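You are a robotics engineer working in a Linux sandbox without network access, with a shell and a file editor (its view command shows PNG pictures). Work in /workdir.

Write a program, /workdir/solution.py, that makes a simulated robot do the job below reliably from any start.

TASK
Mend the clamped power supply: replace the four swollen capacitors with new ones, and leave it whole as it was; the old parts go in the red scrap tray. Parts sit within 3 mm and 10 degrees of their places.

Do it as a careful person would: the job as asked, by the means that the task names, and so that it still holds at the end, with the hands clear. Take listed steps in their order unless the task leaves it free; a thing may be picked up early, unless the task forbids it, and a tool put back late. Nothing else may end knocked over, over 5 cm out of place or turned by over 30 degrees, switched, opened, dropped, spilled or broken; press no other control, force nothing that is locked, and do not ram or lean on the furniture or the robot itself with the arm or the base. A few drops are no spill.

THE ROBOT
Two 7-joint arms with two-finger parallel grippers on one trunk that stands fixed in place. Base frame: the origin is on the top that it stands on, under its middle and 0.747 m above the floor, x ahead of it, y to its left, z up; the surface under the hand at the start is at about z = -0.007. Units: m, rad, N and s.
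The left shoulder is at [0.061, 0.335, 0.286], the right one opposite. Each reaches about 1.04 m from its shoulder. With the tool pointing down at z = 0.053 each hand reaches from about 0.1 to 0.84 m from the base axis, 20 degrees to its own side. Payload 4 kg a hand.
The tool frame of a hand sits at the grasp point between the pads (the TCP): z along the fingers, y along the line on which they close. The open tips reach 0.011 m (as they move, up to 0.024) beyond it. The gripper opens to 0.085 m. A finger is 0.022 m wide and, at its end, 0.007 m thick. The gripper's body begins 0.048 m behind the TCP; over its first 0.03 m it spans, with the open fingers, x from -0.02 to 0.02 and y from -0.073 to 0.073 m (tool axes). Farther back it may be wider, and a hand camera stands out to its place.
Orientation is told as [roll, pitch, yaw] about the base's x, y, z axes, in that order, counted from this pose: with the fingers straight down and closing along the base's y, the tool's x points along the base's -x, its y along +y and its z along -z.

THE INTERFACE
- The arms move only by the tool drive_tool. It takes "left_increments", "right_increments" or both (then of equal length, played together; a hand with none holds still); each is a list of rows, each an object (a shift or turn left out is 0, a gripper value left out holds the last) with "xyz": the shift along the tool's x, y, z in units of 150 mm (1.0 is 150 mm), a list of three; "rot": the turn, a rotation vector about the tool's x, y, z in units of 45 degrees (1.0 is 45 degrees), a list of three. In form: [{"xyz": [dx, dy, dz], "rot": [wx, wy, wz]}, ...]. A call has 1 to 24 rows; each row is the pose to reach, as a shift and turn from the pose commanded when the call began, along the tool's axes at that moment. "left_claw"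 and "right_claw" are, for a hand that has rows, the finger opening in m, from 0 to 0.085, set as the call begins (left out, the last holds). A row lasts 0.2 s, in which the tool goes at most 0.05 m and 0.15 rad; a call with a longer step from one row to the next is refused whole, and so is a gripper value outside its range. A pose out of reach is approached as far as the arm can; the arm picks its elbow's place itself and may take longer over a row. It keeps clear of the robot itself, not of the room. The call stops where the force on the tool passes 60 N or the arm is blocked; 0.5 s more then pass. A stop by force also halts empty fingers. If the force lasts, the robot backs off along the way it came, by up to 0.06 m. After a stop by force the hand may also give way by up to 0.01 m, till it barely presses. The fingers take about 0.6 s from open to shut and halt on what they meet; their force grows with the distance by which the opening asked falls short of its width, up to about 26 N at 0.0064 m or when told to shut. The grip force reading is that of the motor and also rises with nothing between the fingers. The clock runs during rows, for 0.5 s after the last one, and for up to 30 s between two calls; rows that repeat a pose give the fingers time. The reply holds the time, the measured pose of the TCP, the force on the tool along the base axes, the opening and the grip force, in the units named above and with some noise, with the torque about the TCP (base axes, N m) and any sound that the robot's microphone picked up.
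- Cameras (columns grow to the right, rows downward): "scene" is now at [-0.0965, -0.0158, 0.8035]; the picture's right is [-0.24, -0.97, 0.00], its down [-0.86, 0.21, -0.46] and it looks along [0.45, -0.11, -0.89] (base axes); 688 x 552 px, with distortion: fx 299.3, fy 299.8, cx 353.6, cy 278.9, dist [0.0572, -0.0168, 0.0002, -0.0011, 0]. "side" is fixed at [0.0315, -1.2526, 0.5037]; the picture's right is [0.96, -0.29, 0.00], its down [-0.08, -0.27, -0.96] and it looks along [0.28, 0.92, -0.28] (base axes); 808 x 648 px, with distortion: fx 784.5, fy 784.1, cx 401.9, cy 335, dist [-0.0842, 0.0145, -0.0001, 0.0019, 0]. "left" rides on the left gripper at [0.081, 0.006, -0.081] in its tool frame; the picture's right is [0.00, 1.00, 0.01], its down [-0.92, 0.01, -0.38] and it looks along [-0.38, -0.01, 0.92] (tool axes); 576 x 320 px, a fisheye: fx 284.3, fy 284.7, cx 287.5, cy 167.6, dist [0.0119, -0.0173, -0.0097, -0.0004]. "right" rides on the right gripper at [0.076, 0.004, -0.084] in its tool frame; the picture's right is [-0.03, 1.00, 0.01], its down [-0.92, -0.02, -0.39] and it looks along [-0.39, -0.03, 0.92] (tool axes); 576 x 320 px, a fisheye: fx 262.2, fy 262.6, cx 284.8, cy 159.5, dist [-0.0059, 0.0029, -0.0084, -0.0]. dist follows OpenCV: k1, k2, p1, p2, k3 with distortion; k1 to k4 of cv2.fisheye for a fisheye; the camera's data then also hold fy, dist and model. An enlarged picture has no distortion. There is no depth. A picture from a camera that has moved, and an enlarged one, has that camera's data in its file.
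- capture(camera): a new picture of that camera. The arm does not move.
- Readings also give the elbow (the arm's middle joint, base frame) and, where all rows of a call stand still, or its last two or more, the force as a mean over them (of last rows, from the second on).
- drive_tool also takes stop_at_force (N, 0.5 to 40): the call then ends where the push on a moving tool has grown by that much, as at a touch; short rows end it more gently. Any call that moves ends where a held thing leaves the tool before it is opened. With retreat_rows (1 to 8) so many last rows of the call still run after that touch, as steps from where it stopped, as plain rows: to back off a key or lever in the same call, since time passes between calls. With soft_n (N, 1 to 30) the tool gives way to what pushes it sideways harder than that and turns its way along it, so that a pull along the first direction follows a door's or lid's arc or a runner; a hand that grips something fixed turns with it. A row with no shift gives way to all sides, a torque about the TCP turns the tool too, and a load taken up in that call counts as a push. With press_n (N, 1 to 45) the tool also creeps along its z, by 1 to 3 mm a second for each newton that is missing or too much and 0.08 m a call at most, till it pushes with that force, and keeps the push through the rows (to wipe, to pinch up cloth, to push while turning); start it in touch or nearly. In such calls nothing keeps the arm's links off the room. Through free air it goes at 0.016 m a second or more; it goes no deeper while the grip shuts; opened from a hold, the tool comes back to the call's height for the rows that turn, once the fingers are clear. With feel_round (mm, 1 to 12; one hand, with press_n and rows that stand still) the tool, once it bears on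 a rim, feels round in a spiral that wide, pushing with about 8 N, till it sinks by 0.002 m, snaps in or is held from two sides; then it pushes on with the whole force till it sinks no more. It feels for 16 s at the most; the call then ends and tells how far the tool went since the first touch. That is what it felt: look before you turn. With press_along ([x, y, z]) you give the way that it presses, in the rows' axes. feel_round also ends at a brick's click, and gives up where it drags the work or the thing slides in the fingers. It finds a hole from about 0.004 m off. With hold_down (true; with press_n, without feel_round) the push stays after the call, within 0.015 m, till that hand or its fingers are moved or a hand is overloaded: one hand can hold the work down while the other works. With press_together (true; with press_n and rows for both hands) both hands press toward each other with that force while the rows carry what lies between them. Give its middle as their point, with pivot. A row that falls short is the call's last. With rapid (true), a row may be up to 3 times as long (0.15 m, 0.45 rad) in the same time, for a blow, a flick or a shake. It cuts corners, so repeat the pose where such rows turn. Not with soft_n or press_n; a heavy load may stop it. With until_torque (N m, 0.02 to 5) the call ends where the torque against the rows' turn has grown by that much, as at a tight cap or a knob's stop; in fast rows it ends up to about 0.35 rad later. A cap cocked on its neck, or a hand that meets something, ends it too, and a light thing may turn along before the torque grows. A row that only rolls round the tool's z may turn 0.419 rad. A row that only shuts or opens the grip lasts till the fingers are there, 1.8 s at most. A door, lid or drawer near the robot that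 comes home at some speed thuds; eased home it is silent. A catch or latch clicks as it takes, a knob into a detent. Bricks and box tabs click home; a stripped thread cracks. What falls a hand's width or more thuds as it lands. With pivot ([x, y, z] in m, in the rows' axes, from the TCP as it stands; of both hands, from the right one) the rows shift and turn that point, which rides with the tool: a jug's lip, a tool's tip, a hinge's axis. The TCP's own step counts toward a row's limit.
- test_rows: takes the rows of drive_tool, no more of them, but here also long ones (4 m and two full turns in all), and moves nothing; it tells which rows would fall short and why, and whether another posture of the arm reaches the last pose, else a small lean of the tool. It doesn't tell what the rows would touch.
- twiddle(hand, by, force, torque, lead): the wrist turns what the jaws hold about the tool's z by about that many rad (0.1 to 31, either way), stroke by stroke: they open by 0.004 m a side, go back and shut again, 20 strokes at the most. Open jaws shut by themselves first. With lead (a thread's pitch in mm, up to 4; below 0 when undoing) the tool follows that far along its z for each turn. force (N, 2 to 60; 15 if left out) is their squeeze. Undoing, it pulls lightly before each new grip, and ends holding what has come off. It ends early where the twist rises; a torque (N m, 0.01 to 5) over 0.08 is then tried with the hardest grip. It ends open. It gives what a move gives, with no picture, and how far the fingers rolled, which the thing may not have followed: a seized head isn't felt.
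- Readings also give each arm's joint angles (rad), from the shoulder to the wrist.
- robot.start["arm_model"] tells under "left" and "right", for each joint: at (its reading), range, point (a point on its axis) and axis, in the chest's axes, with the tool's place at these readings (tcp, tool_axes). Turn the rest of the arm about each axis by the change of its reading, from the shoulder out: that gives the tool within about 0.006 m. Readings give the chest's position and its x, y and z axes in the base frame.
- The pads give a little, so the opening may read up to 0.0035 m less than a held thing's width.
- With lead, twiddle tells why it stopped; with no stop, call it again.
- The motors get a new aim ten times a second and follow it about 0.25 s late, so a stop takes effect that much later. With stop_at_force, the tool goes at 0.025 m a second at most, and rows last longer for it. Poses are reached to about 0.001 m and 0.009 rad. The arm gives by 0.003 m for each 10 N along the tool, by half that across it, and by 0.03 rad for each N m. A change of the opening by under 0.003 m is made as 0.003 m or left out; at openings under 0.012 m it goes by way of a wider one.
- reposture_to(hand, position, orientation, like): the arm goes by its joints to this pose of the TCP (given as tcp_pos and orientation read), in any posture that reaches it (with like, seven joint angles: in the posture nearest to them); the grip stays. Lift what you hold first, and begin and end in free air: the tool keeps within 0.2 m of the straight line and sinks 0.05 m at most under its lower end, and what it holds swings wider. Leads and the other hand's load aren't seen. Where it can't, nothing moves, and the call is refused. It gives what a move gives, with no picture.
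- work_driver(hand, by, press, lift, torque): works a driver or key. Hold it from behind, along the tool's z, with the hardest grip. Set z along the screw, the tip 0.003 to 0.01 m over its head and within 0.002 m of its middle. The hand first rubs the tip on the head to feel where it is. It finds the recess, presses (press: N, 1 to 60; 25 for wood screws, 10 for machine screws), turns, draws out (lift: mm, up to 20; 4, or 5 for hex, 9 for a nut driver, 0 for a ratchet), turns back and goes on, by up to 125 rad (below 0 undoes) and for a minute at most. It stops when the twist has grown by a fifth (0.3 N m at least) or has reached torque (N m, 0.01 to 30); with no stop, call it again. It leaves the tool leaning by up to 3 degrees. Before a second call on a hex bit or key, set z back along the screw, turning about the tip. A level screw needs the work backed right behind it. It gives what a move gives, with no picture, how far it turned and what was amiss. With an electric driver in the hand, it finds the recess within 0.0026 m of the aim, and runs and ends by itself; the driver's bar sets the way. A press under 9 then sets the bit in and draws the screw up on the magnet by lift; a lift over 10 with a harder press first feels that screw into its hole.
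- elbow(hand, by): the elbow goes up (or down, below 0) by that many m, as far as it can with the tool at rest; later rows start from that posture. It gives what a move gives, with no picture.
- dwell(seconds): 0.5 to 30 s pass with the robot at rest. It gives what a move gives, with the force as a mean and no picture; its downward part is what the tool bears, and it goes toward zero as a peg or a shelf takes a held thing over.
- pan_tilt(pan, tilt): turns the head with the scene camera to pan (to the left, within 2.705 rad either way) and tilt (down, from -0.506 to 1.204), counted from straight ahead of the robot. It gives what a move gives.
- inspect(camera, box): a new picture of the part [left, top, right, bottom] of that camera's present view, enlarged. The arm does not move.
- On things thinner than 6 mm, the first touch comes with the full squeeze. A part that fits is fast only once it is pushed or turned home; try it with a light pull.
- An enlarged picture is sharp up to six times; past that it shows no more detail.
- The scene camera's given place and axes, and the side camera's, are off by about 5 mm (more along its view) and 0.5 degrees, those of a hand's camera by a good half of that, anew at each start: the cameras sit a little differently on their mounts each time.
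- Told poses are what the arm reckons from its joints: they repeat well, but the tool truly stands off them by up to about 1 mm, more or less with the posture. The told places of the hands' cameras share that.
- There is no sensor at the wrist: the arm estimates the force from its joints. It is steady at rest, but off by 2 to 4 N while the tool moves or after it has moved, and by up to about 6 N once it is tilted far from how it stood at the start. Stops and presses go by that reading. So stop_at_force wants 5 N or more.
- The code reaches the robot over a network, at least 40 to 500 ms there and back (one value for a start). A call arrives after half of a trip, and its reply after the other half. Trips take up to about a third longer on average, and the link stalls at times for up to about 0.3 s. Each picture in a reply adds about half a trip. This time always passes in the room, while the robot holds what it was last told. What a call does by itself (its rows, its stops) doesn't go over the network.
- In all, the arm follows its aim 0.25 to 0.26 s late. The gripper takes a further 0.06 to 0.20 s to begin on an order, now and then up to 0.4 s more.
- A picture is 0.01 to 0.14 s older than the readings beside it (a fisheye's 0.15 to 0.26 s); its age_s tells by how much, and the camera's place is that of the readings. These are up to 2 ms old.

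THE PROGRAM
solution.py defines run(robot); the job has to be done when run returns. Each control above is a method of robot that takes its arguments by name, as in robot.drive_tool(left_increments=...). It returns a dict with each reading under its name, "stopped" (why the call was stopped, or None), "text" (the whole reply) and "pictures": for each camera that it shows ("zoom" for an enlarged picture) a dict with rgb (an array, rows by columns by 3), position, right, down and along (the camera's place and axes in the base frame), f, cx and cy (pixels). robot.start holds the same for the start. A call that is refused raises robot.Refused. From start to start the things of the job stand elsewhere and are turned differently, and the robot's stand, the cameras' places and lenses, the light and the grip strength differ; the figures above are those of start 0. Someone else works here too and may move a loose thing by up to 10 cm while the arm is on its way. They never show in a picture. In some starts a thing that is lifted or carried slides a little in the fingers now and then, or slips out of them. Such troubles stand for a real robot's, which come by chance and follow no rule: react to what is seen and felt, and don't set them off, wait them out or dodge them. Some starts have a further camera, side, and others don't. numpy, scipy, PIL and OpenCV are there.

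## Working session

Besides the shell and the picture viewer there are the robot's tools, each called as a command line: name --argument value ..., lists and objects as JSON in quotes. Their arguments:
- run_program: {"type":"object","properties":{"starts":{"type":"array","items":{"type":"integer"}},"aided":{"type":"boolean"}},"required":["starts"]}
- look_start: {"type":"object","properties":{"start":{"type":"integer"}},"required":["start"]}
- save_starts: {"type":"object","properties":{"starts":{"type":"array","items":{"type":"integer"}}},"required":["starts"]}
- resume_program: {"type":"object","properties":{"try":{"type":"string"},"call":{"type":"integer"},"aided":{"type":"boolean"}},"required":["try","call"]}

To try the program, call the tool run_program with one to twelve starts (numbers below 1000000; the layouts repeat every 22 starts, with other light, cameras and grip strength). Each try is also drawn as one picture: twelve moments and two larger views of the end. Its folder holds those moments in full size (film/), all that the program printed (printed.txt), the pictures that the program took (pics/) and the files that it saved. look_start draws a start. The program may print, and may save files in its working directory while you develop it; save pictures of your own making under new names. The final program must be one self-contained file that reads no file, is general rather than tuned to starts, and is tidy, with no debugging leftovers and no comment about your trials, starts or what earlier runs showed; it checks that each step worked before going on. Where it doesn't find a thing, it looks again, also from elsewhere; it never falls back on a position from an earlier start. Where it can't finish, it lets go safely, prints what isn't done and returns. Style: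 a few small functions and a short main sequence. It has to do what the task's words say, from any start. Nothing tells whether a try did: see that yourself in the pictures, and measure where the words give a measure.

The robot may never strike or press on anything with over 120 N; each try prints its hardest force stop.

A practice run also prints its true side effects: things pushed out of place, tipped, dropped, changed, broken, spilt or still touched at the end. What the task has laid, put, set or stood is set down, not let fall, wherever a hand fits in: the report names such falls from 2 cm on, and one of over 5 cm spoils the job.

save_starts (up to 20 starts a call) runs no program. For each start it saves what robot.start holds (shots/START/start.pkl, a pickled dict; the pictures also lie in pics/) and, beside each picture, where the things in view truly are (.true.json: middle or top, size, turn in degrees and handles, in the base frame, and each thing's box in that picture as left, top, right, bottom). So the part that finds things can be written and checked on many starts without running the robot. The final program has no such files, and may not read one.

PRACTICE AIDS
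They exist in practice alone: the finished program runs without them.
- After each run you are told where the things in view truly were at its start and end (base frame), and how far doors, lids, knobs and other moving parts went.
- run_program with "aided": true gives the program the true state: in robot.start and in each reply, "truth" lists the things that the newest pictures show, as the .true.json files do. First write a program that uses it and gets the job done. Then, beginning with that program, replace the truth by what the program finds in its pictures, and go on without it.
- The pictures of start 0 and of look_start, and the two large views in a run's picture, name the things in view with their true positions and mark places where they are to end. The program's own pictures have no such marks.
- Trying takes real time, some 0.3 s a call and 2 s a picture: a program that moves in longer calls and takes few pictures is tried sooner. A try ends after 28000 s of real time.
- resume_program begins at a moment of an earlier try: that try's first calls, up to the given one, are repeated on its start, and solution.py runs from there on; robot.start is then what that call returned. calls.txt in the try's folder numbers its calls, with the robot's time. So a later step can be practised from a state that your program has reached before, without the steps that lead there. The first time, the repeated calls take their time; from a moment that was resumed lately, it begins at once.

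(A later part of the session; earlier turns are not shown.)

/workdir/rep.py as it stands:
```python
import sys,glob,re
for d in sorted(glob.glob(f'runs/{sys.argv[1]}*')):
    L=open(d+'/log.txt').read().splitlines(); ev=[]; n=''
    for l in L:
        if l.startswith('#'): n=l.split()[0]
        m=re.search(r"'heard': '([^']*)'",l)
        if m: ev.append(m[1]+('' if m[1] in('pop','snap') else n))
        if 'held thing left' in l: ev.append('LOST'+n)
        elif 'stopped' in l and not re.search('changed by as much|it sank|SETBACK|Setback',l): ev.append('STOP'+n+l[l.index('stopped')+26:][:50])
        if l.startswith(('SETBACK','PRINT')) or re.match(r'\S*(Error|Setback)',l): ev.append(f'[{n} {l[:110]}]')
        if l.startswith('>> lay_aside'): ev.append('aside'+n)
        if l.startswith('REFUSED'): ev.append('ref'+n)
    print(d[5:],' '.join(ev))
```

run_program --starts '[23,26,31,34,35,38]' --aided true

```text
start 23: the program ran to its end; ended at 269 s after 157 calls; force stops 0; side effects: pb new2 is still touched; picture: runs/014_start23/film.png
truly, at the start (base frame, m): new capacitor middle [0.187, 0.089, 0.022], turned 176.0 degrees; new capacitor middle [0.137, -0.134, 0.011], turned 47.0 degrees; new capacitor middle [0.171, 0.0, 0.012], turned -180.0 degrees; new capacitor middle [0.174, -0.157, 0.012], turned -131.0 degrees; swollen capacitor middle [0.466, 0.003, 0.049], turned 176.0 degrees; swollen capacitor middle [0.462, -0.053, 0.049], turned 176.0 degrees; swollen capacitor middle [0.365, 0.049, 0.047], turned 176.0 degrees; swollen capacitor middle [0.361, -0.001, 0.047], turned 176.0 degrees; red scrap tray top [0.754, -0.053, 0.014], turned -44.0 degrees; capacitor leaflet middle [0.499, -0.306, 0.139], turned -180.0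 degrees; clamped power supply middle [0.421, -0.006, 0.033], turned 176.0 degrees; blue job board middle [0.548, -0.148, 0.01], turned -180.0 degrees
truly, at the end (base frame, m): new capacitor middle [0.186, 0.089, 0.022], turned -178.0 degrees; new capacitor middle [0.444, 0.039, 0.185], turned -80.0 degrees; new capacitor middle [0.171, 0.0, 0.012], turned 179.0 degrees; new capacitor middle [0.174, -0.157, 0.012], turned -130.0 degrees; swollen capacitor middle [0.737, -0.077, 0.027], turned -82.0 degrees; swollen capacitor middle [0.728, -0.106, 0.026], turned 89.0 degrees; swollen capacitor middle [0.745, -0.019, 0.023], turned 103.0 degrees; swollen capacitor middle [0.764, -0.051, 0.023], turned -95.0 degrees; red scrap tray top [0.754, -0.053, 0.014], turned -44.0 degrees; clamped power supply middle [0.421, -0.006, 0.033], turned 176.0 degrees; blue job board middle [0.548, -0.148, 0.01], turned -180.0 degrees; capacitor leaflet middle [0.499, -0.306, 0.139], turned -180.0 degrees; red scrap tray middle [0.754, -0.053, 0.028], turned -44.0 degrees

start 26: the program ran to its end; ended at 377 s after 206 calls; force stops 0; side effects: pb new2 is still touched; picture: runs/014_start26/film.png
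truly, at the start (base frame, m): new capacitor middle [0.431, -0.14, 0.018], turned -22.0 degrees; new capacitor middle [0.152, -0.184, 0.018], turned 175.0 degrees; new capacitor middle [0.353, -0.418, 0.002], turned -104.0 degrees; new capacitor middle [0.253, -0.027, 0.015], turned 43.0 degrees; swollen capacitor middle [0.28, -0.118, 0.046], turned -94.0 degrees; swollen capacitor middle [0.337, -0.122, 0.046], turned -94.0 degrees; swollen capacitor middle [0.232, -0.221, 0.043], turned -94.0 degrees; swollen capacitor middle [0.284, -0.224, 0.043], turned -94.0 degrees; red scrap tray top [0.341, 0.174, 0.01], turned 95.0 degrees; capacitor leaflet middle [0.58, -0.096, 0.133], turned -94.0 degrees; blue job board middle [0.422, -0.034, 0.006], turned -94.0 degrees; red scrap tray middle [0.341, 0.174, 0.024], turned 95.0 degrees; clamped power supply middle [0.288, -0.163, 0.029], turned -94.0 degrees
truly, at the end (base frame, m): new capacitor middle [0.337, -0.122, 0.044], turned -94.0 degrees; new capacitor middle [0.444, 0.038, 0.181], turned 64.0 degrees; new capacitor middle [0.353, -0.418, 0.002], turned -104.0 degrees; new capacitor middle [0.254, -0.026, 0.015], turned 44.0 degrees; swollen capacitor middle [0.338, 0.141, 0.028], turned -83.0 degrees; swollen capacitor middle [0.294, 0.133, 0.022], turned -29.0 degrees; swollen capacitor middle [0.338, 0.17, 0.019], turned -113.0 degrees; swollen capacitor middle [0.358, 0.187, 0.018], turned -147.0 degrees; red scrap tray top [0.341, 0.174, 0.01], turned 95.0 degrees; blue job board middle [0.422, -0.034, 0.006], turned -94.0 degrees; capacitor leaflet middle [0.58, -0.096, 0.133], turned -94.0 degrees; red scrap tray middle [0.341, 0.174, 0.024], turned 95.0 degrees; clamped power supply middle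 [0.288, -0.163, 0.029], turned -94.0 degrees

start 31: the program ran to its end; ended at 637 s after 328 calls; force stops 2, the hardest at 60 N; side effects: none; picture: runs/014_start31/film.png
truly, at the start (base frame, m): new capacitor middle [0.168, 0.14, 0.011], turned -17.0 degrees; new capacitor middle [0.239, 0.15, 0.011], turned 72.0 degrees; new capacitor middle [0.342, -0.136, 0.019], turned 155.0 degrees; new capacitor middle [0.118, 0.085, 0.007], turned -142.0 degrees; swollen capacitor middle [0.413, 0.001, 0.048], turned -177.0 degrees; swollen capacitor middle [0.416, -0.054, 0.048], turned -177.0 degrees; swollen capacitor middle [0.311, 0.033, 0.046], turned -177.0 degrees; swollen capacitor middle [0.313, -0.016, 0.046], turned -177.0 degrees; red scrap tray top [0.687, -0.022, 0.014], turned 86.0 degrees; capacitor leaflet middle [0.469, -0.278, 0.142], turned -177.0 degrees; blue job board middle [0.508, -0.123, 0.01], turned -177.0 degrees; clamped power supply middle [0.371, -0.013, 0.033], turned -177.0 degrees; red scrap tray middle [0.687, -0.022, 0.029], turned 86.0 degrees
truly, at the end (base frame, m): new capacitor middle [0.413, 0.0, 0.046], turned -177.0 degrees; new capacitor middle [0.416, -0.054, 0.046], turned -177.0 degrees; new capacitor middle [0.342, -0.135, 0.019], turned 98.0 degrees; new capacitor middle [0.118, 0.085, 0.007], turned -142.0 degrees; swollen capacitor middle [0.642, 0.026, 0.026], turned -142.0 degrees; swollen capacitor middle [0.701, 0.016, 0.026], turned -102.0 degrees; swollen capacitor middle [0.708, -0.017, 0.023], turned -112.0 degrees; swollen capacitor middle [0.662, -0.005, 0.023], turned -136.0 degrees; red scrap tray top [0.689, -0.019, 0.014], turned 88.0 degrees

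start 34: the program ran to its end; ended at 835 s after 395 calls; force stops 2, the hardest at 60 N; side effects: none; picture: runs/014_start34/film.png
truly, at the start (base frame, m): new capacitor middle [0.164, -0.271, 0.017], turned -28.0 degrees; new capacitor middle [0.452, -0.181, 0.017], turned -22.0 degrees; new capacitor middle [0.171, -0.355, 0.013], turned 112.0 degrees; new capacitor middle [0.23, -0.387, 0.002], turned -138.0 degrees; swollen capacitor middle [0.294, -0.087, 0.044], turned -92.0 degrees; swollen capacitor middle [0.35, -0.089, 0.044], turned -92.0 degrees; swollen capacitor middle [0.252, -0.189, 0.041], turned -92.0 degrees; swollen capacitor middle [0.302, -0.19, 0.041], turned -92.0 degrees; red scrap tray top [0.339, 0.209, 0.009], turned 84.0 degrees; capacitor leaflet middle [0.588, -0.064, 0.129], turned -92.0 degrees; blue job board middle [0.432, -0.01, 0.005], turned -92.0 degrees; clamped power supply middle [0.304, -0.131, 0.028], turned -92.0 degrees
truly, at the end (base frame, m): new capacitor middle [0.294, -0.087, 0.042], turned -92.0 degrees; new capacitor middle [0.35, -0.089, 0.043], turned -92.0 degrees; new capacitor middle [0.302, -0.19, 0.04], turned -92.0 degrees; new capacitor middle [0.252, -0.189, 0.04], turned -92.0 degrees; swollen capacitor middle [0.332, 0.245, 0.026], turned -74.0 degrees; swollen capacitor middle [0.369, 0.216, 0.021], turned -13.0 degrees; swollen capacitor middle [0.304, 0.19, 0.017], turned -108.0 degrees; swollen capacitor middle [0.287, 0.233, 0.017], turned 33.0 degrees; red scrap tray top [0.339, 0.209, 0.009], turned 84.0 degrees

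start 35: the program ran to its end; ended at 783 s after 362 calls; force stops 2, the hardest at 60 N; side effects: none; picture: runs/014_start35/film.png
truly, at the start (base frame, m): new capacitor middle [0.225, -0.383, 0.009], turned -101.0 degrees; new capacitor middle [0.385, -0.37, 0.009], turned 179.0 degrees; new capacitor middle [0.181, -0.151, 0.017], turned 71.0 degrees; new capacitor middle [0.308, -0.291, 0.033], turned 65.0 degrees; swollen capacitor middle [0.307, -0.091, 0.048], turned -86.0 degrees; swollen capacitor middle [0.362, -0.087, 0.048], turned -86.0 degrees; swollen capacitor middle [0.276, -0.196, 0.045], turned -86.0 degrees; swollen capacitor middle [0.326, -0.192, 0.045], turned -86.0 degrees; red scrap tray top [0.312, 0.229, 0.013], turned 99.0 degrees; capacitor leaflet middle [0.592, -0.04, 0.134], turned -90.0 degrees; blue job board middle [0.435, 0.009, 0.009], turned -90.0 degrees; clamped power supply middle [0.321, -0.133, 0.032], turned -86.0 degrees
truly, at the end (base frame, m): new capacitor middle [0.307, -0.091, 0.046], turned -86.0 degrees; new capacitor middle [0.363, -0.087, 0.046], turned -86.0 degrees; new capacitor middle [0.326, -0.192, 0.044], turned -86.0 degrees; new capacitor middle [0.303, -0.291, 0.034], turned 70.0 degrees; swollen capacitor middle [0.318, 0.189, 0.029], turned -68.0 degrees; swollen capacitor middle [0.286, 0.184, 0.031], turned -61.0 degrees; swollen capacitor middle [0.322, 0.226, 0.021], turned -118.0 degrees; swollen capacitor middle [0.352, 0.209, 0.021], turned -163.0 degrees; red scrap tray top [0.312, 0.227, 0.013], turned 99.0 degrees

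start 38: the program ran to its end; ended at 676 s after 367 calls; force stops 1, the hardest at 60 N; side effects: none; picture: runs/014_start38/film.png
truly, at the start (base frame, m): new capacitor middle [0.502, -0.089, 0.016], turned -68.0 degrees; new capacitor middle [0.307, -0.379, 0.011], turned -71.0 degrees; new capacitor middle [0.149, -0.226, 0.009], turned 27.0 degrees; new capacitor middle [0.205, -0.164, 0.013], turned -177.0 degrees; swollen capacitor middle [0.34, -0.076, 0.044], turned -90.0 degrees; swollen capacitor middle [0.398, -0.076, 0.044], turned -90.0 degrees; swollen capacitor middle [0.301, -0.183, 0.042], turned -90.0 degrees; swollen capacitor middle [0.352, -0.183, 0.042], turned -90.0 degrees; red scrap tray top [0.359, 0.242, 0.007], turned 94.0 degrees; clamped power supply middle [0.352, -0.121, 0.027], turned -90.0 degrees; blue job board middle [0.476, 0.02, 0.004], turned -90.0 degrees; capacitor leaflet middle [0.64, -0.029, 0.134], turned -90.0 degrees; red scrap tray middle [0.359, 0.242, 0.02], turned 94.0 degrees
truly, at the end (base frame, m): new capacitor middle [0.398, -0.076, 0.042], turned -90.0 degrees; new capacitor middle [0.339, -0.076, 0.042], turned -90.0 degrees; new capacitor middle [0.3, -0.183, 0.04], turned -90.0 degrees; new capacitor middle [0.352, -0.183, 0.04], turned -90.0 degrees; swollen capacitor middle [0.357, 0.221, 0.026], turned -9.0 degrees; swollen capacitor middle [0.323, 0.235, 0.02], turned -165.0 degrees; swollen capacitor middle [0.33, 0.267, 0.016], turned -91.0 degrees; swollen capacitor middle [0.392, 0.271, 0.016], turned 6.0 degrees; red scrap tray top [0.359, 0.242, 0.007], turned 94.0 degrees
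```

```bash
cd /workdir; python rep.py 014
```

```text
014_start23 pop pop pop pop ref#148 [#156 SETBACK the capacitor's top and stripe are not to be seen] [#156 <run_path>.Setback: the capacitor's top and stripe are not to be seen]
014_start26 ref#7 pop pop pop pop snap ref#196 [#204 SETBACK the capacitor's top and stripe are not to be seen] [#204 <run_path>.Setback: the capacitor's top and stripe are not to be seen]
014_start31 pop pop pop pop snap STOP#176d): the force on the tool passed its limit at 60 N aside#196 snap STOP#244d): the force on the tool passed its limit at 60 N [#262 SETBACK something is in the fingers' way] ref#268 [#284 SETBACK something is in the fingers' way] [#305 SETBACK something is in the fingers' way] [#326 SETBACK something is in the fingers' way]
014_start34 pop pop pop pop snap aside#197 ref#218 snap STOP#246nd): the force on the tool passed its limit at 60  aside#266 snap STOP#314nd): the force on the tool passed its limit at 60  aside#334 snap
014_start35 pop pop pop pop snap aside#198 snap STOP#248d): the force on the tool passed its limit at 60 N ref#268 ref#283 snap STOP#297nd): the force on the tool passed its limit at 60  LOST#321 [#327 SETBACK the left hand doesn't hold the capacitor] LOST#353 [#359 SETBACK the left hand doesn't hold the capacitor]
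014_start38 pop pop pop pop [#151 SETBACK the left hand doesn't hold the capacitor] snap ref#223 ref#226 snap ref#290 snap ref#325 ref#326 STOP#341d): the arm was blocked (upper arm on something ou snap STOP#355nd): the force on the tool passed its limit at 60 
```

```bash
cd /workdir && ls && wc -l src/*.py dev/*.py
```

```text
ba.py
build.py
core.py
data
dev
ed.py
geo1.py
lib0.py
mont.py
off.py
pics
rep.py
runs
shots
solution.py
src
start0
stats.py
t1.py
t2.py
t3.py
tt.py
v
  155 src/a_base.py
  140 src/b_arm.py
  238 src/c_bench.py
  172 src/d_parts.py
  148 src/e_cell.py
  310 src/f_work.py
   21 dev/collect.py
   54 dev/log.py
   17 dev/mech.py
   12 dev/x.py
 1267 total
```

```bash
cd /workdir && cat src/a_base.py src/b_arm.py
```

```text
"""Replaces the four swollen capacitors of the clamped power supply.

The head camera maps the bench; the hand cameras measure each part from close by.  The old
capacitors are pulled and set down in the tray.  One hand picks each new one up by its pin end and
passes it to the other, which finds its stripe, turns that to the white mark and presses it home.
Poses are 4 x 4 matrices in the base frame, and most functions take whole stacks of them.
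"""
from copy import copy
from dataclasses import dataclass, replace
from itertools import product

import cv2
import numpy as np
from numpy.linalg import inv, norm
from scipy.spatial.transform import Rotation

MM = 0.001
X, Y, Z = np.eye(3)
RANDOM = np.random.default_rng(0)


class Setback(Exception):
    """A step did not work; the message says which."""


# ---------------------------------------------------------------- geometry

def pose(shift=(0, 0, 0), turn=(0, 0, 0)):
    """The pose with this origin and this rotation vector."""
    shift, turn = np.broadcast_arrays(np.asarray(shift, float), np.asarray(turn, float))
    result = np.tile(np.eye(4), shift.shape[:-1] + (1, 1))
    rotation = Rotation.from_rotvec(turn.reshape(-1, 3).copy())
    result[..., :3, :3] = rotation.as_matrix().reshape(shift.shape + (3,))
    result[..., :3, 3] = shift
    return result


def frame(origin, x, z):
    """The pose with this origin and z axis whose x axis is nearest to x."""
    z = unit(z)
    y = unit(np.cross(z, x))
    result = pose(origin + 0 * y)
    result[..., :3, 0], result[..., :3, 1], result[..., :3, 2] = np.cross(y, z), y, z
    return result


def place(poses, points):
    """Points given in the frames of the poses, told in the outer frame."""
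    return points @ np.swapaxes(poses[..., :3, :3], -1, -2) + poses[..., None, :3, 3]


def origin(poses):
    return poses[..., :3, 3]


def axis(poses, index=2):
    return poses[..., :3, index]


def unit(vectors):
    return vectors / (norm(vectors, axis=-1, keepdims=True) + 1e-12)


def vectors(x, y, z):
    return np.stack(np.broadcast_arrays(x, y, z), axis=-1).astype(float)


def circle(angles, radius=1.0, z=0.0):
    return vectors(radius * np.cos(angles), radius * np.sin(angles), z)


def around(count):
    return np.linspace(-np.pi, np.pi, count, endpoint=False)


def combinations(*values):
    """One flat array for each list of values; together they run through all combinations."""
    return [grid.ravel() for grid in np.meshgrid(*values, indexing="ij")]


def rotation_vector(poses):
    return Rotation.from_matrix(poses[..., :3, :3]).as_rotvec()


def search(score, spread, start=None, rounds=14, count=240):
    """The parameters near start with the highest score (cross-entropy method), and that score."""
    spread = np.asarray(spread, float)
    mean = np.zeros(len(spread)) if start is None else np.asarray(start, float)
    scatter = np.eye(len(spread))
    for _ in range(rounds):
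        steps = RANDOM.multivariate_normal(0 * mean, scatter, count)
        best = steps[np.argsort(-score(mean + steps * spread))[:count // 8]]
        mean = mean + best.mean(axis=0) * spread
        scatter = 0.2 * scatter + 0.8 * best.T @ best / len(best)
    return mean, float(score(mean[None])[0])


def correlation(values, pattern):
    return unit(values - values.mean(axis=-1, keepdims=True)) @ unit(pattern - pattern.mean())


# ---------------------------------------------------------------- pictures

LIGHT, BLUE, RED = range(3)


class View:
    """An enlarged picture as layers of lightness, blueness and redness, with its camera."""

    def __init__(self, picture, correction=np.eye(4)):
        camera = correction @ frame(picture["position"], picture["right"], picture["along"])
        self.eye, self.axes = origin(camera), camera[:3, :3]
        self.focal, self.centre = picture["f"], np.array([picture["cx"], picture["cy"]])
        red, green, blue = cv2.split(np.log(picture["rgb"].astype(np.float32) + 12))
        self.layers = cv2.merge([(red + green + blue) / 3, blue - (red + green) / 2, red - green])
        self.blurred = {}

    def showing(self, layer):
        """The same view with all its layers replaced by this one."""
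        view = copy(self)
        view.layers, view.blurred = cv2.merge([np.float32(layer)] * 3), {}
        return view

    def pixels(self, points):
        local = (points - self.eye) @ self.axes
        return local[..., :2] / np.maximum(local[..., 2:], MM) * self.focal + self.centre

    def shows(self, points):
        pixels = self.pixels(points)
        return np.all((pixels >= 0) & (pixels < self.layers.shape[1::-1]), axis=-1)

    def sample(self, points, blur):
        """The layers where the points appear, smoothed over about that length on the thing."""
        distance = norm(points.reshape(-1, 3).mean(axis=0) - self.eye)
        level = round(2 * np.log2(max(blur * self.focal / distance, 0.5)))
        if level not in self.blurred:
            self.blurred[level] = cv2.GaussianBlur(self.layers, (0, 0), 2 ** (level / 2))
        pixels = self.pixels(points).astype(np.float32).reshape(-1, points.shape[-2], 2)
        values = cv2.remap(self.blurred[level], pixels, None, cv2.INTER_LINEAR,
                           borderMode=cv2.BORDER_REPLICATE)
        return values.reshape(points.shape)


def zoom_box(camera, direction, half_angle):
    """The box of a camera's picture round a direction that is given in the camera's axes."""
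    sideways = norm(direction[:2]) + 1e-9
    fisheye = camera.get("model") == "fisheye"
    radius = np.arctan2(sideways, direction[2]) if fisheye else sideways / direction[2]
    middle = direction[:2] / sideways * radius * camera["f"] + [camera["cx"], camera["cy"]]
    size = np.array(camera["rgb"].shape[1::-1])
    half = np.minimum(half_angle * camera["f"], size / 2)
    middle = np.clip(middle, half, size - half)
    return [int(value) for value in (*(middle - half), *(middle + half))]


# ---------------------------------------------------------------- arms

UPPER_ARM, FOREARM, HAND = 0.421, 0.314, 0.310
TIP = 0.0235                                    # how far the nearly shut tips reach beyond the TCP
PADS_MIDDLE, PADS_SIZE = (11.5, 0, 2.8), (33.6, 11.5)  # mm; the shut pads' side toward the camera
TOP_DEPTH = 0.014
PARKED = np.array([0, -0.2, 0, 0.8, 0, 1.5, 0])  # hand high up, out of the head camera's way
DOWNWARD = np.diag([-1.0, 1.0, -1.0])           # the tool's axes at orientation zero


def hand_spheres(opening):
    """Spheres (x, y, z, radius) in the tool frame that cover the fingers, wrist and cameras."""
    gap = opening / 2 / MM
    fingers = [(x, gap + 3.5, z, 3.7) for x in (-7.5, 0, 7.5) for z in (20, 12, 2)]
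    fingers += [(x, gap + y, 23, 0.7) for x in (-10.5, 10.5) for y in (0.5, 7)]
    fingers += [(0, gap + 8, 10, 8), (0, gap + 10, -5, 11), (0, gap + 26, -30, 12), (0, 55, -62, 18)]
    fingers += [(x, gap + 12, -25, 10) for x in (-11, 11)]
    body = [(0, 0, -78, 38), (0, 0, -120, 46), (0, 0, -170, 50), (0, 0, -230, 50), (0, 0, -310, 65)]
    body += [(x, y, z, r) for x, z, r in ((90, -95, 28), (-42, -115, 24), (62, -160, 28))
             for y in (-22, 22)]
    return np.array(fingers + [(x, -y, z, r) for x, y, z, r in fingers] + body) * MM


class Arm:
    """One arm with its gripper and camera."""

    def __init__(self, robot, name):
        self.robot, self.name, self.reading = robot, name, robot.start
        model = robot.start["arm_model"][name]
        self.shoulder = np.multiply(model["point"][0], [1, 1, 0]) + robot.start["chest position"]
        self.limits = np.array(model["range"]).T
        turn = np.sign(model["axis"][0][2])
        self.signs = np.array([turn, 1, -turn, 1, -turn, 1, -turn])
        self.lens = robot.start["pictures"][name]
        self.mount = inv(self.pose) @ frame(*(self.lens[k] for k in ("position", "right", "along")))
        self.mount_error = np.zeros(3)
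        self.aim, self.claw = self.pose, self.opening

    @property
    def pose(self):
        result = pose(self.reading[f"{self.name}_tcp_pos"])
        turn = Rotation.from_euler("xyz", self.reading[f"{self.name}_orientation"])
        result[:3, :3] = turn.as_matrix() @ DOWNWARD
        return result

    @property
    def joints(self):
        return self.signs * self.reading[f"{self.name}_joint angles"]

    @property
    def opening(self):
        return self.reading[f"{self.name}_grip_width"]

    @property
    def heard(self):
        return str(self.reading.get("heard"))

    @property
    def holding(self):
        return self.claw == 0 and self.opening > 8 * MM

    def tool_at(self, joints):
        """The tool's poses for joint angles."""
        result = pose(self.shoulder)
        for index, length in enumerate((0, 0, UPPER_ARM, 0, FOREARM, 0, HAND)):
            result = result @ pose(length * Z, joints[..., index, None] * (Y if index % 2 else Z))
        return result @ pose(turn=np.pi * Z)

    def joints_for(self, tools):
        """Joint angles, with the elbow up, for poses of the tool."""
        x, y, z = np.moveaxis(origin(tools) - HAND * axis(tools) - self.shoulder, -1, 0)
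        cosine = (x * x + y * y + z * z - UPPER_ARM ** 2 - FOREARM ** 2) / (2 * UPPER_ARM * FOREARM)
        bearing, elbow = np.arctan2(y, x), np.arccos(np.clip(cosine, -1, 1))
        lift = (np.arctan2(np.hypot(x, y), z)
                - np.arctan2(FOREARM * np.sin(elbow), UPPER_ARM + FOREARM * np.cos(elbow)))
        forearm = pose(turn=vectors(0, 0, bearing)) @ pose(turn=vectors(0, lift + elbow, 0))
        wrist = inv(forearm) @ tools
        side = np.where(wrist[..., 0, 2] < 0, -1, 1)
        return np.stack([bearing, lift, 0 * lift, elbow,
                         np.arctan2(side * wrist[..., 1, 2], side * wrist[..., 0, 2]),
                         side * np.arccos(np.clip(wrist[..., 2, 2], -1, 1)),
                         np.arctan2(-side * wrist[..., 2, 1], side * wrist[..., 2, 0])], axis=-1)

    def ease(self, tools):
        """By how much (rad) the poses keep the arm from its limits and from a straight wrist."""
        joints = self.joints_for(tools)
        room = np.minimum(joints - self.limits[0], self.limits[1] - joints).min(axis=-1)
        return np.minimum.reduce([room, joints[..., 3] - 0.35, np.abs(joints[..., 5]),
                                  1.5 - np.abs(joints[..., 4])])

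    def swing(self, joints, halvings=2):
        """Goes to a posture by the joints, in halves where the whole way is refused."""
        target = self.tool_at(joints)
        angles = Rotation.from_matrix(target[:3, :3] @ DOWNWARD).as_euler("xyz")
        try:
            self.reading = self.robot.reposture_to(
                hand=self.name, position=origin(target).tolist(), orientation=angles.tolist(),
                like=(self.signs * joints).tolist())
        except self.robot.Refused as refusal:
            if not halvings:
                raise Setback(f"the {self.name} arm can't get there ({refusal})") from refusal
            for stop in ((self.joints + joints) / 2, joints):
                self.swing(stop, halvings - 1)
        self.aim = self.pose if self.reading["stopped"] else target
        if self.reading["stopped"]:
            raise Setback(f"the {self.name} arm was stopped on its way ({self.reading['stopped']})")

    def rows(self, target, step, rest=0):
        """Rows for a straight way to the target, with some more that stay there."""
        way = inv(self.aim) @ target
        shift, turn = origin(way), rotation_vector(way)
        count = int(min(24 - rest, max(norm(shift) / step, norm(turn) / 0.12) + 1))
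        shares = np.minimum(np.arange(1, count + rest + 1) / count, 1)
        return {f"{self.name}_increments": [{"xyz": (share * shift / 0.15).tolist(),
                                             "rot": (share * turn / (np.pi / 4)).tolist()}
                                            for share in shares]}

    def move(self, target, step=0.025, rest=0, claw=None, **options):
        """Goes straight to the target; tells whether the move ran to its end."""
        if claw is not None:
            options[f"{self.name}_claw"] = self.claw = float(claw)
        self.reading = self.robot.drive_tool(**self.rows(target, step, rest), **options)
        arrived = not self.reading["stopped"] and norm(origin(self.pose - target)) < 3 * MM
        self.aim = target if arrived and "press_n" not in options else self.pose
        return arrived

    def shift(self, offset, **options):
        return self.move(pose(offset) @ self.aim, **options)

    def grip(self, opening):
        self.move(self.aim, rest=1, claw=opening)

    def look(self, point, radius):
        """An enlarged picture of what lies within the radius of the point."""
        direction = place(inv(self.pose @ self.mount), point)[0]
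        box = zoom_box(self.lens, direction, radius / norm(direction))
        picture = self.robot.inspect(camera=self.name, box=box)["pictures"]["zoom"]
        return View(picture, pose(self.pose[:3, :3] @ self.mount_error))
```

```bash
cd /workdir && cat src/c_bench.py
```

```text
# ---------------------------------------------------------------- the things on the bench
# Nominal sizes in mm, to be multiplied by the measured scale; blocks are (x0, x1, y0, y1, top).

MAT_SIZE, MAT_THICKNESS = (750, 550), 12
RACK = (289, 351, -232, 25, 12)
WALL = (-2000, 2000, 290, 400, 2000)
LEAFLET_FOOT, LEAFLET_LEAN, LEAFLET = (50, 65, 0), np.radians(30), (-215, 215, 0, 110, 310)
BOARD_SIZE, BOARD_HEIGHT = (191.7, 196.8), 26
CHASSIS = (-112, 112, -105, 105, 2)
COMPONENTS = [(-8, 30, 36, 68, 22), (-3, 23, -16, 7, 20), (47, 80, 52, 73, 21),
              (-3, 26, -69, -52, 21), (-80, -56, -79, -55, 12), (-46, -22, -79, -55, 12)]
SMALL_COMPONENTS = [(-17, -7, 76, 86, 14), (29, 39, 22, 32, 14), (31, 41, -85, -75, 14),
                    (-68, -50, 79, 87, 13), (52, 82, -90, -82, 11)]
CLAMPS = [(x - 10, x + 10, y - 8, y + 8, 10) for x in (-100, 100) for y in (-82, 82)]
SEATS = [(-45, 46, "large"), (-45, -12, "large"), (62, 0, "small"), (62, -52, "small")]
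SIZES = {"large": (12.5, 32, 9, 6, 10, 17.5), "small": (9, 28, 6.5, 6, 7.5, 14)}
MARK = np.radians(55)
TRAY_HEIGHT, TRAY_FLOOR, TRAY_COLOUR = 36, 4, (0, -0.5, 1)
ROBOT_FEET = [(-60, 65, -45, 45, 130), (-160, 10, -35, 35, 900),
              (5, 115, 275, 385, 350), (5, 115, -385, -275, 350)]


@dataclass(frozen=True)
class Size:
    """The measures of one kind of capacitor and of the ring that is printed round its seat."""
    name: str
    radius: float
    length: float
    disc: float
    pin_length: float
    pin_pitch: float
    ring: float


@dataclass(eq=False)
class Capacitor:
    """Its pose lies in the can's bottom, with z toward the top and x toward the stripe."""
    pose: np.ndarray
    size: Size
    old: bool = False

    def point(self, share):
        return origin(self.pose) + share * self.size.length * axis(self.pose)

    def box(self):
        return (self.pose @ pose(self.size.length / 2 * Z),
                np.array([0.9 * self.size.radius, 0.9 * self.size.radius, self.size.length / 2]))


def blocks(base, scale, listed, depth=40):
    """Boxes (middle pose, half sizes) for blocks that are listed in the frame base."""
    corners = np.array([[(x0, y0, -depth), (x1, y1, top)] for x0, x1, y0, y1, top in listed])
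    return [(base @ pose((high + low) / 2), (high - low) / 2) for low, high in corners * scale * MM]


def distance_to(boxes, points):
    nearest = np.full(points.shape[:-1], np.inf)
    for middle, half in boxes:
        excess = np.abs((points - origin(middle)) @ middle[:3, :3]) - half
        nearest = np.minimum(nearest, norm(np.maximum(excess, 0), axis=-1)
                             + np.minimum(excess.max(axis=-1), 0))
    return nearest


def in_line(boxes, eye, points):
    """Whether the line of sight through each point meets one of the boxes."""
    met = np.zeros(points.shape[:-1], bool)
    for middle, half in boxes:
        start, ways = place(inv(middle), eye), (points - eye) @ middle[:3, :3] + 1e-9
        spans = np.array([(-half - start) / ways, (half - start) / ways])
        met |= spans.max(axis=0).min(axis=-1) > np.maximum(spans.min(axis=0).max(axis=-1), 0)
    return met


@dataclass
class Bench:
    """Where the top of the blue mat and of the circuit board lie, and what stands on them."""
    mat: np.ndarray
    board: np.ndarray
    scale: float
    tray: tuple = None

    def size(self, name):
        return Size(name, *np.multiply(SIZES[name], self.scale * MM))

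    def seats(self):
        """The capacitors as they stand when they are home."""
        return [Capacitor(self.board @ frame(vectors(x, y, 0) * self.scale * MM, -Y, Z),
                          self.size(name)) for x, y, name in SEATS]

    def seat_boxes(self):
        return [(middle, half + 5 * MM) for middle, half in map(Capacitor.box, self.seats())]

    def leaflet(self):
        foot = self.mat @ pose(np.multiply(LEAFLET_FOOT, self.scale * MM), -LEAFLET_LEAN * X)
        return blocks(foot, self.scale, [LEAFLET], 0)

    def tray_walls(self):
        if self.tray is None:
            return []
        x, y = self.tray[1] / MM
        return blocks(self.tray[0], 1, [(-x, 8 - x, -y, y, 0), (x - 8, x, -y, y, 0),
                                        (-x, x, -y, 8 - y, 0), (-x, x, y - 8, y, 0),
                                        (-x, x, -y, y, TRAY_FLOOR - TRAY_HEIGHT)])

    def fixtures(self):
        on_mat = [(-MAT_SIZE[0] / 2, MAT_SIZE[0] / 2, -MAT_SIZE[1] / 2, MAT_SIZE[1] / 2, 0),
                  (-2000, 2000, -2000, 2000, -MAT_THICKNESS), RACK, WALL]
        return (blocks(self.mat, self.scale, on_mat, 500) + self.leaflet() + self.tray_walls()
                + blocks(self.board, self.scale, [CHASSIS] + COMPONENTS + SMALL_COMPONENTS + CLAMPS)
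                + blocks(pose(), 1, ROBOT_FEET))


# ---------------------------------------------------------------- finding the large things

def floor_grid(middle, half, step):
    ticks = np.arange(-half, half, step)
    return vectors(ticks[None, :], ticks[:, None], 0) + middle


def blobs(mask, grid, thickness):
    """The grid points of each patch of the mask that is so many cells thick, largest first."""
    kernel = cv2.getStructuringElement(cv2.MORPH_ELLIPSE, (thickness, thickness))
    count, labels = cv2.connectedComponents(
        cv2.morphologyEx(mask.astype(np.uint8), cv2.MORPH_OPEN, kernel))
    return sorted((grid[labels == label] for label in range(1, count)), key=len, reverse=True)


def enclose(patches, name):
    """Pose and half sides (the longer first) of the rectangle round the largest patch."""
    if not patches:
        raise Setback(f"the {name} is not to be seen")
    (x, y), sides, angle = cv2.minAreaRect((patches[0][:, :2] / MM).astype(np.float32))
    turn = np.radians(angle + (90 if sides[0] < sides[1] else 0))
    return pose((x * MM, y * MM, patches[0][0, 2]), turn * Z), np.sort(sides)[::-1] * MM / 2


def edge_contrast(view, inside, outside, blur, colour=None):
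    """How much more of the colour (weights of the layers) lies inside; without one, any step."""
    step = view.sample(inside, blur) - view.sample(outside, blur)
    return np.tanh(3 * norm(step, axis=-1) if colour is None else step @ np.float32(colour))


def fit_rectangle(views, start, half, colour, spread, widths):
    """Fits a rectangle, from coarse edge widths to fine.

    The spread is that of x, y, z, turn and scale.  Gives the pose, the scale and the contrast.
    """
    along = np.linspace(-0.75, 0.75, 25)
    outward = np.repeat([X, -X, Y, -Y], len(along), axis=0)
    edge = (outward + np.cross(Z, outward) * np.tile(along, 4)[:, None]) * [*half, 0]

    def contrast(trials):
        poses = start @ pose(trials[:, :3], trials[:, 3:4] * Z)
        inside, outside = (place(poses, edge * (1 + trials[:, 4, None, None]) + way * outward)
                           for way in (-width, width))
        return np.mean([edge_contrast(view, inside, outside, width * 0.7, colour) for view in views],
                       axis=(0, 2))

    best = None
    for width in widths:
        best, score = search(contrast, np.multiply(spread, (width / widths[0]) ** 0.7), best)
    return start @ pose(best[:3], best[3] * Z), 1 + best[4], score


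def spot_board(view):
    """The rough pose and scale of the circuit board in a view of the whole bench."""
    grid = floor_grid((0.45, 0, 0.03), 0.45, 3 * MM)
    layers = view.sample(grid, 3 * MM)
    warmth = np.clip(-layers[..., BLUE] - layers[..., RED] / 2, -0.2, 0.6) * view.shows(grid)
    middle = grid.reshape(-1, 3)[cv2.blur(warmth, (55, 55)).argmax()]
    half = np.multiply(BOARD_SIZE, MM / 2)
    fits = [fit_rectangle([view], pose(middle, turn * Z), half, -Y, (0.015, 0.015, 0, 0.15, 0.03),
                          (10 * MM, 3 * MM)) for turn in around(4) / 4]
    board, scale, contrast = max(fits, key=lambda fit: fit[2])
    if contrast < 0.25:
        raise Setback("the power supply is not to be seen")
    tops = np.array([((x0 + x1) / 2 + side * (x1 - x0), (y0 + y1) / 2, top - 3)
                     for x0, x1, y0, y1, top in COMPONENTS for side in (-0.3, 0.3)])
    turned = board @ pose(turn=around(4)[:, None] * Z)
    covered = view.sample(place(turned, tops * scale * MM), 3 * MM)[..., BLUE].mean(axis=-1)
    return turned[covered.argmax()], scale


def find_mat(view, board, scale):
    """The pose of the blue mat, which lies turned much as the board does."""
    grid = floor_grid(origin(board) - BOARD_HEIGHT * scale * MM * Z, 0.7, 4 * MM)
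    layers = view.sample(grid, 3 * MM)
    blueness, seen = layers[..., BLUE] - layers[..., RED] / 2, view.shows(grid)
    mask = seen & (blueness > np.percentile(blueness[seen], (40, 96)).mean())
    rough, _ = enclose(blobs(mask, grid, 3), "blue mat")
    rough = frame(origin(rough), axis(rough, 0) * np.sign(axis(rough, 0) @ axis(board, 0)), Z)
    return fit_rectangle([view], rough, np.multiply(MAT_SIZE, scale * MM / 2), (0, 2, -1),
                         (0.02, 0.02, 0, 0.04, 0), (20 * MM, 7 * MM, 2.5 * MM))[0]


def find_tray(views, bench):
    """The pose and the half sides of the red tray's rim."""
    grid = floor_grid(origin(bench.mat) + TRAY_HEIGHT * MM * Z, 0.5, 2 * MM)
    others = (bench.leaflet() + blocks(bench.mat, bench.scale, [RACK])
              + blocks(bench.board, bench.scale, [CHASSIS]))
    red = distance_to(bench.fixtures()[:1], grid) < 0.12
    for view in views:
        red &= view.shows(grid) & ~in_line(others, view.eye, grid) & (view.sample(grid, MM)[..., RED] > 0.3)
    red = cv2.morphologyEx(red.astype(np.uint8), cv2.MORPH_CLOSE, np.ones((5, 5)))
    return enclose([patch for patch in blobs(red, grid, 3) if len(patch) > 800], "scrap tray")


def spot_new_parts(views, bench):
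    """Rough places of things that are bluer than the mat, the clearest first."""
    grid = floor_grid((0.42, 0, origin(bench.mat)[2] + 0.01), 0.68, 2 * MM)
    on_mat = distance_to(bench.fixtures()[:1], grid) < 0.011
    excess = np.full(grid.shape[:2], -1.0)
    for view in views:
        seen = view.shows(grid) & ~in_line(bench.leaflet() + bench.seat_boxes(), view.eye, grid)
        blueness = view.sample(grid, MM)[..., BLUE]
        ground = np.percentile(blueness[seen & on_mat if (seen & on_mat).any() else seen], 75)
        excess = np.maximum(excess, np.where(seen, blueness - ground, -1))
    warm = blocks(bench.mat, bench.scale, [RACK[:4] + (50,)]) + blocks(bench.board, bench.scale, [(-95, 95, -98, 98, 50)])
    excess += 0.25 * (distance_to(warm, grid) < -8 * MM)
    mask = cv2.morphologyEx(np.uint8(excess > 0.16), cv2.MORPH_CLOSE, np.ones((4, 4)))
    return [patch.mean(axis=0) for patch in blobs(mask, grid, 2) if 12 < len(patch) < 1500]


def spot_changes(before, after, bench):
    """Rough places, away from the seats and the tray, where something small has come or gone."""
    grid = floor_grid((0.42, 0, origin(bench.mat)[2] + 0.01), 0.68, 2 * MM)
    rim, half = bench.tray
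    ignored = bench.leaflet() + bench.seat_boxes() + blocks(pose(), 1, ROBOT_FEET[1:]) + [(rim, np.append(half, MM))]
    changed = np.zeros(grid.shape[:2], bool)
    for earlier, later in zip(before, after):
        change = later.sample(grid, 2 * MM) - earlier.sample(grid, 2 * MM)
        change = norm(change - cv2.blur(change, (35, 35)), axis=-1)
        changed |= (change > 0.17) & later.shows(grid) & ~in_line(ignored, later.eye, grid)
    changed = cv2.morphologyEx(np.uint8(changed), cv2.MORPH_CLOSE, np.ones((4, 4)))
    return [patch.mean(axis=0) for patch in blobs(changed, grid, 4) if 20 < len(patch) < 900]
```

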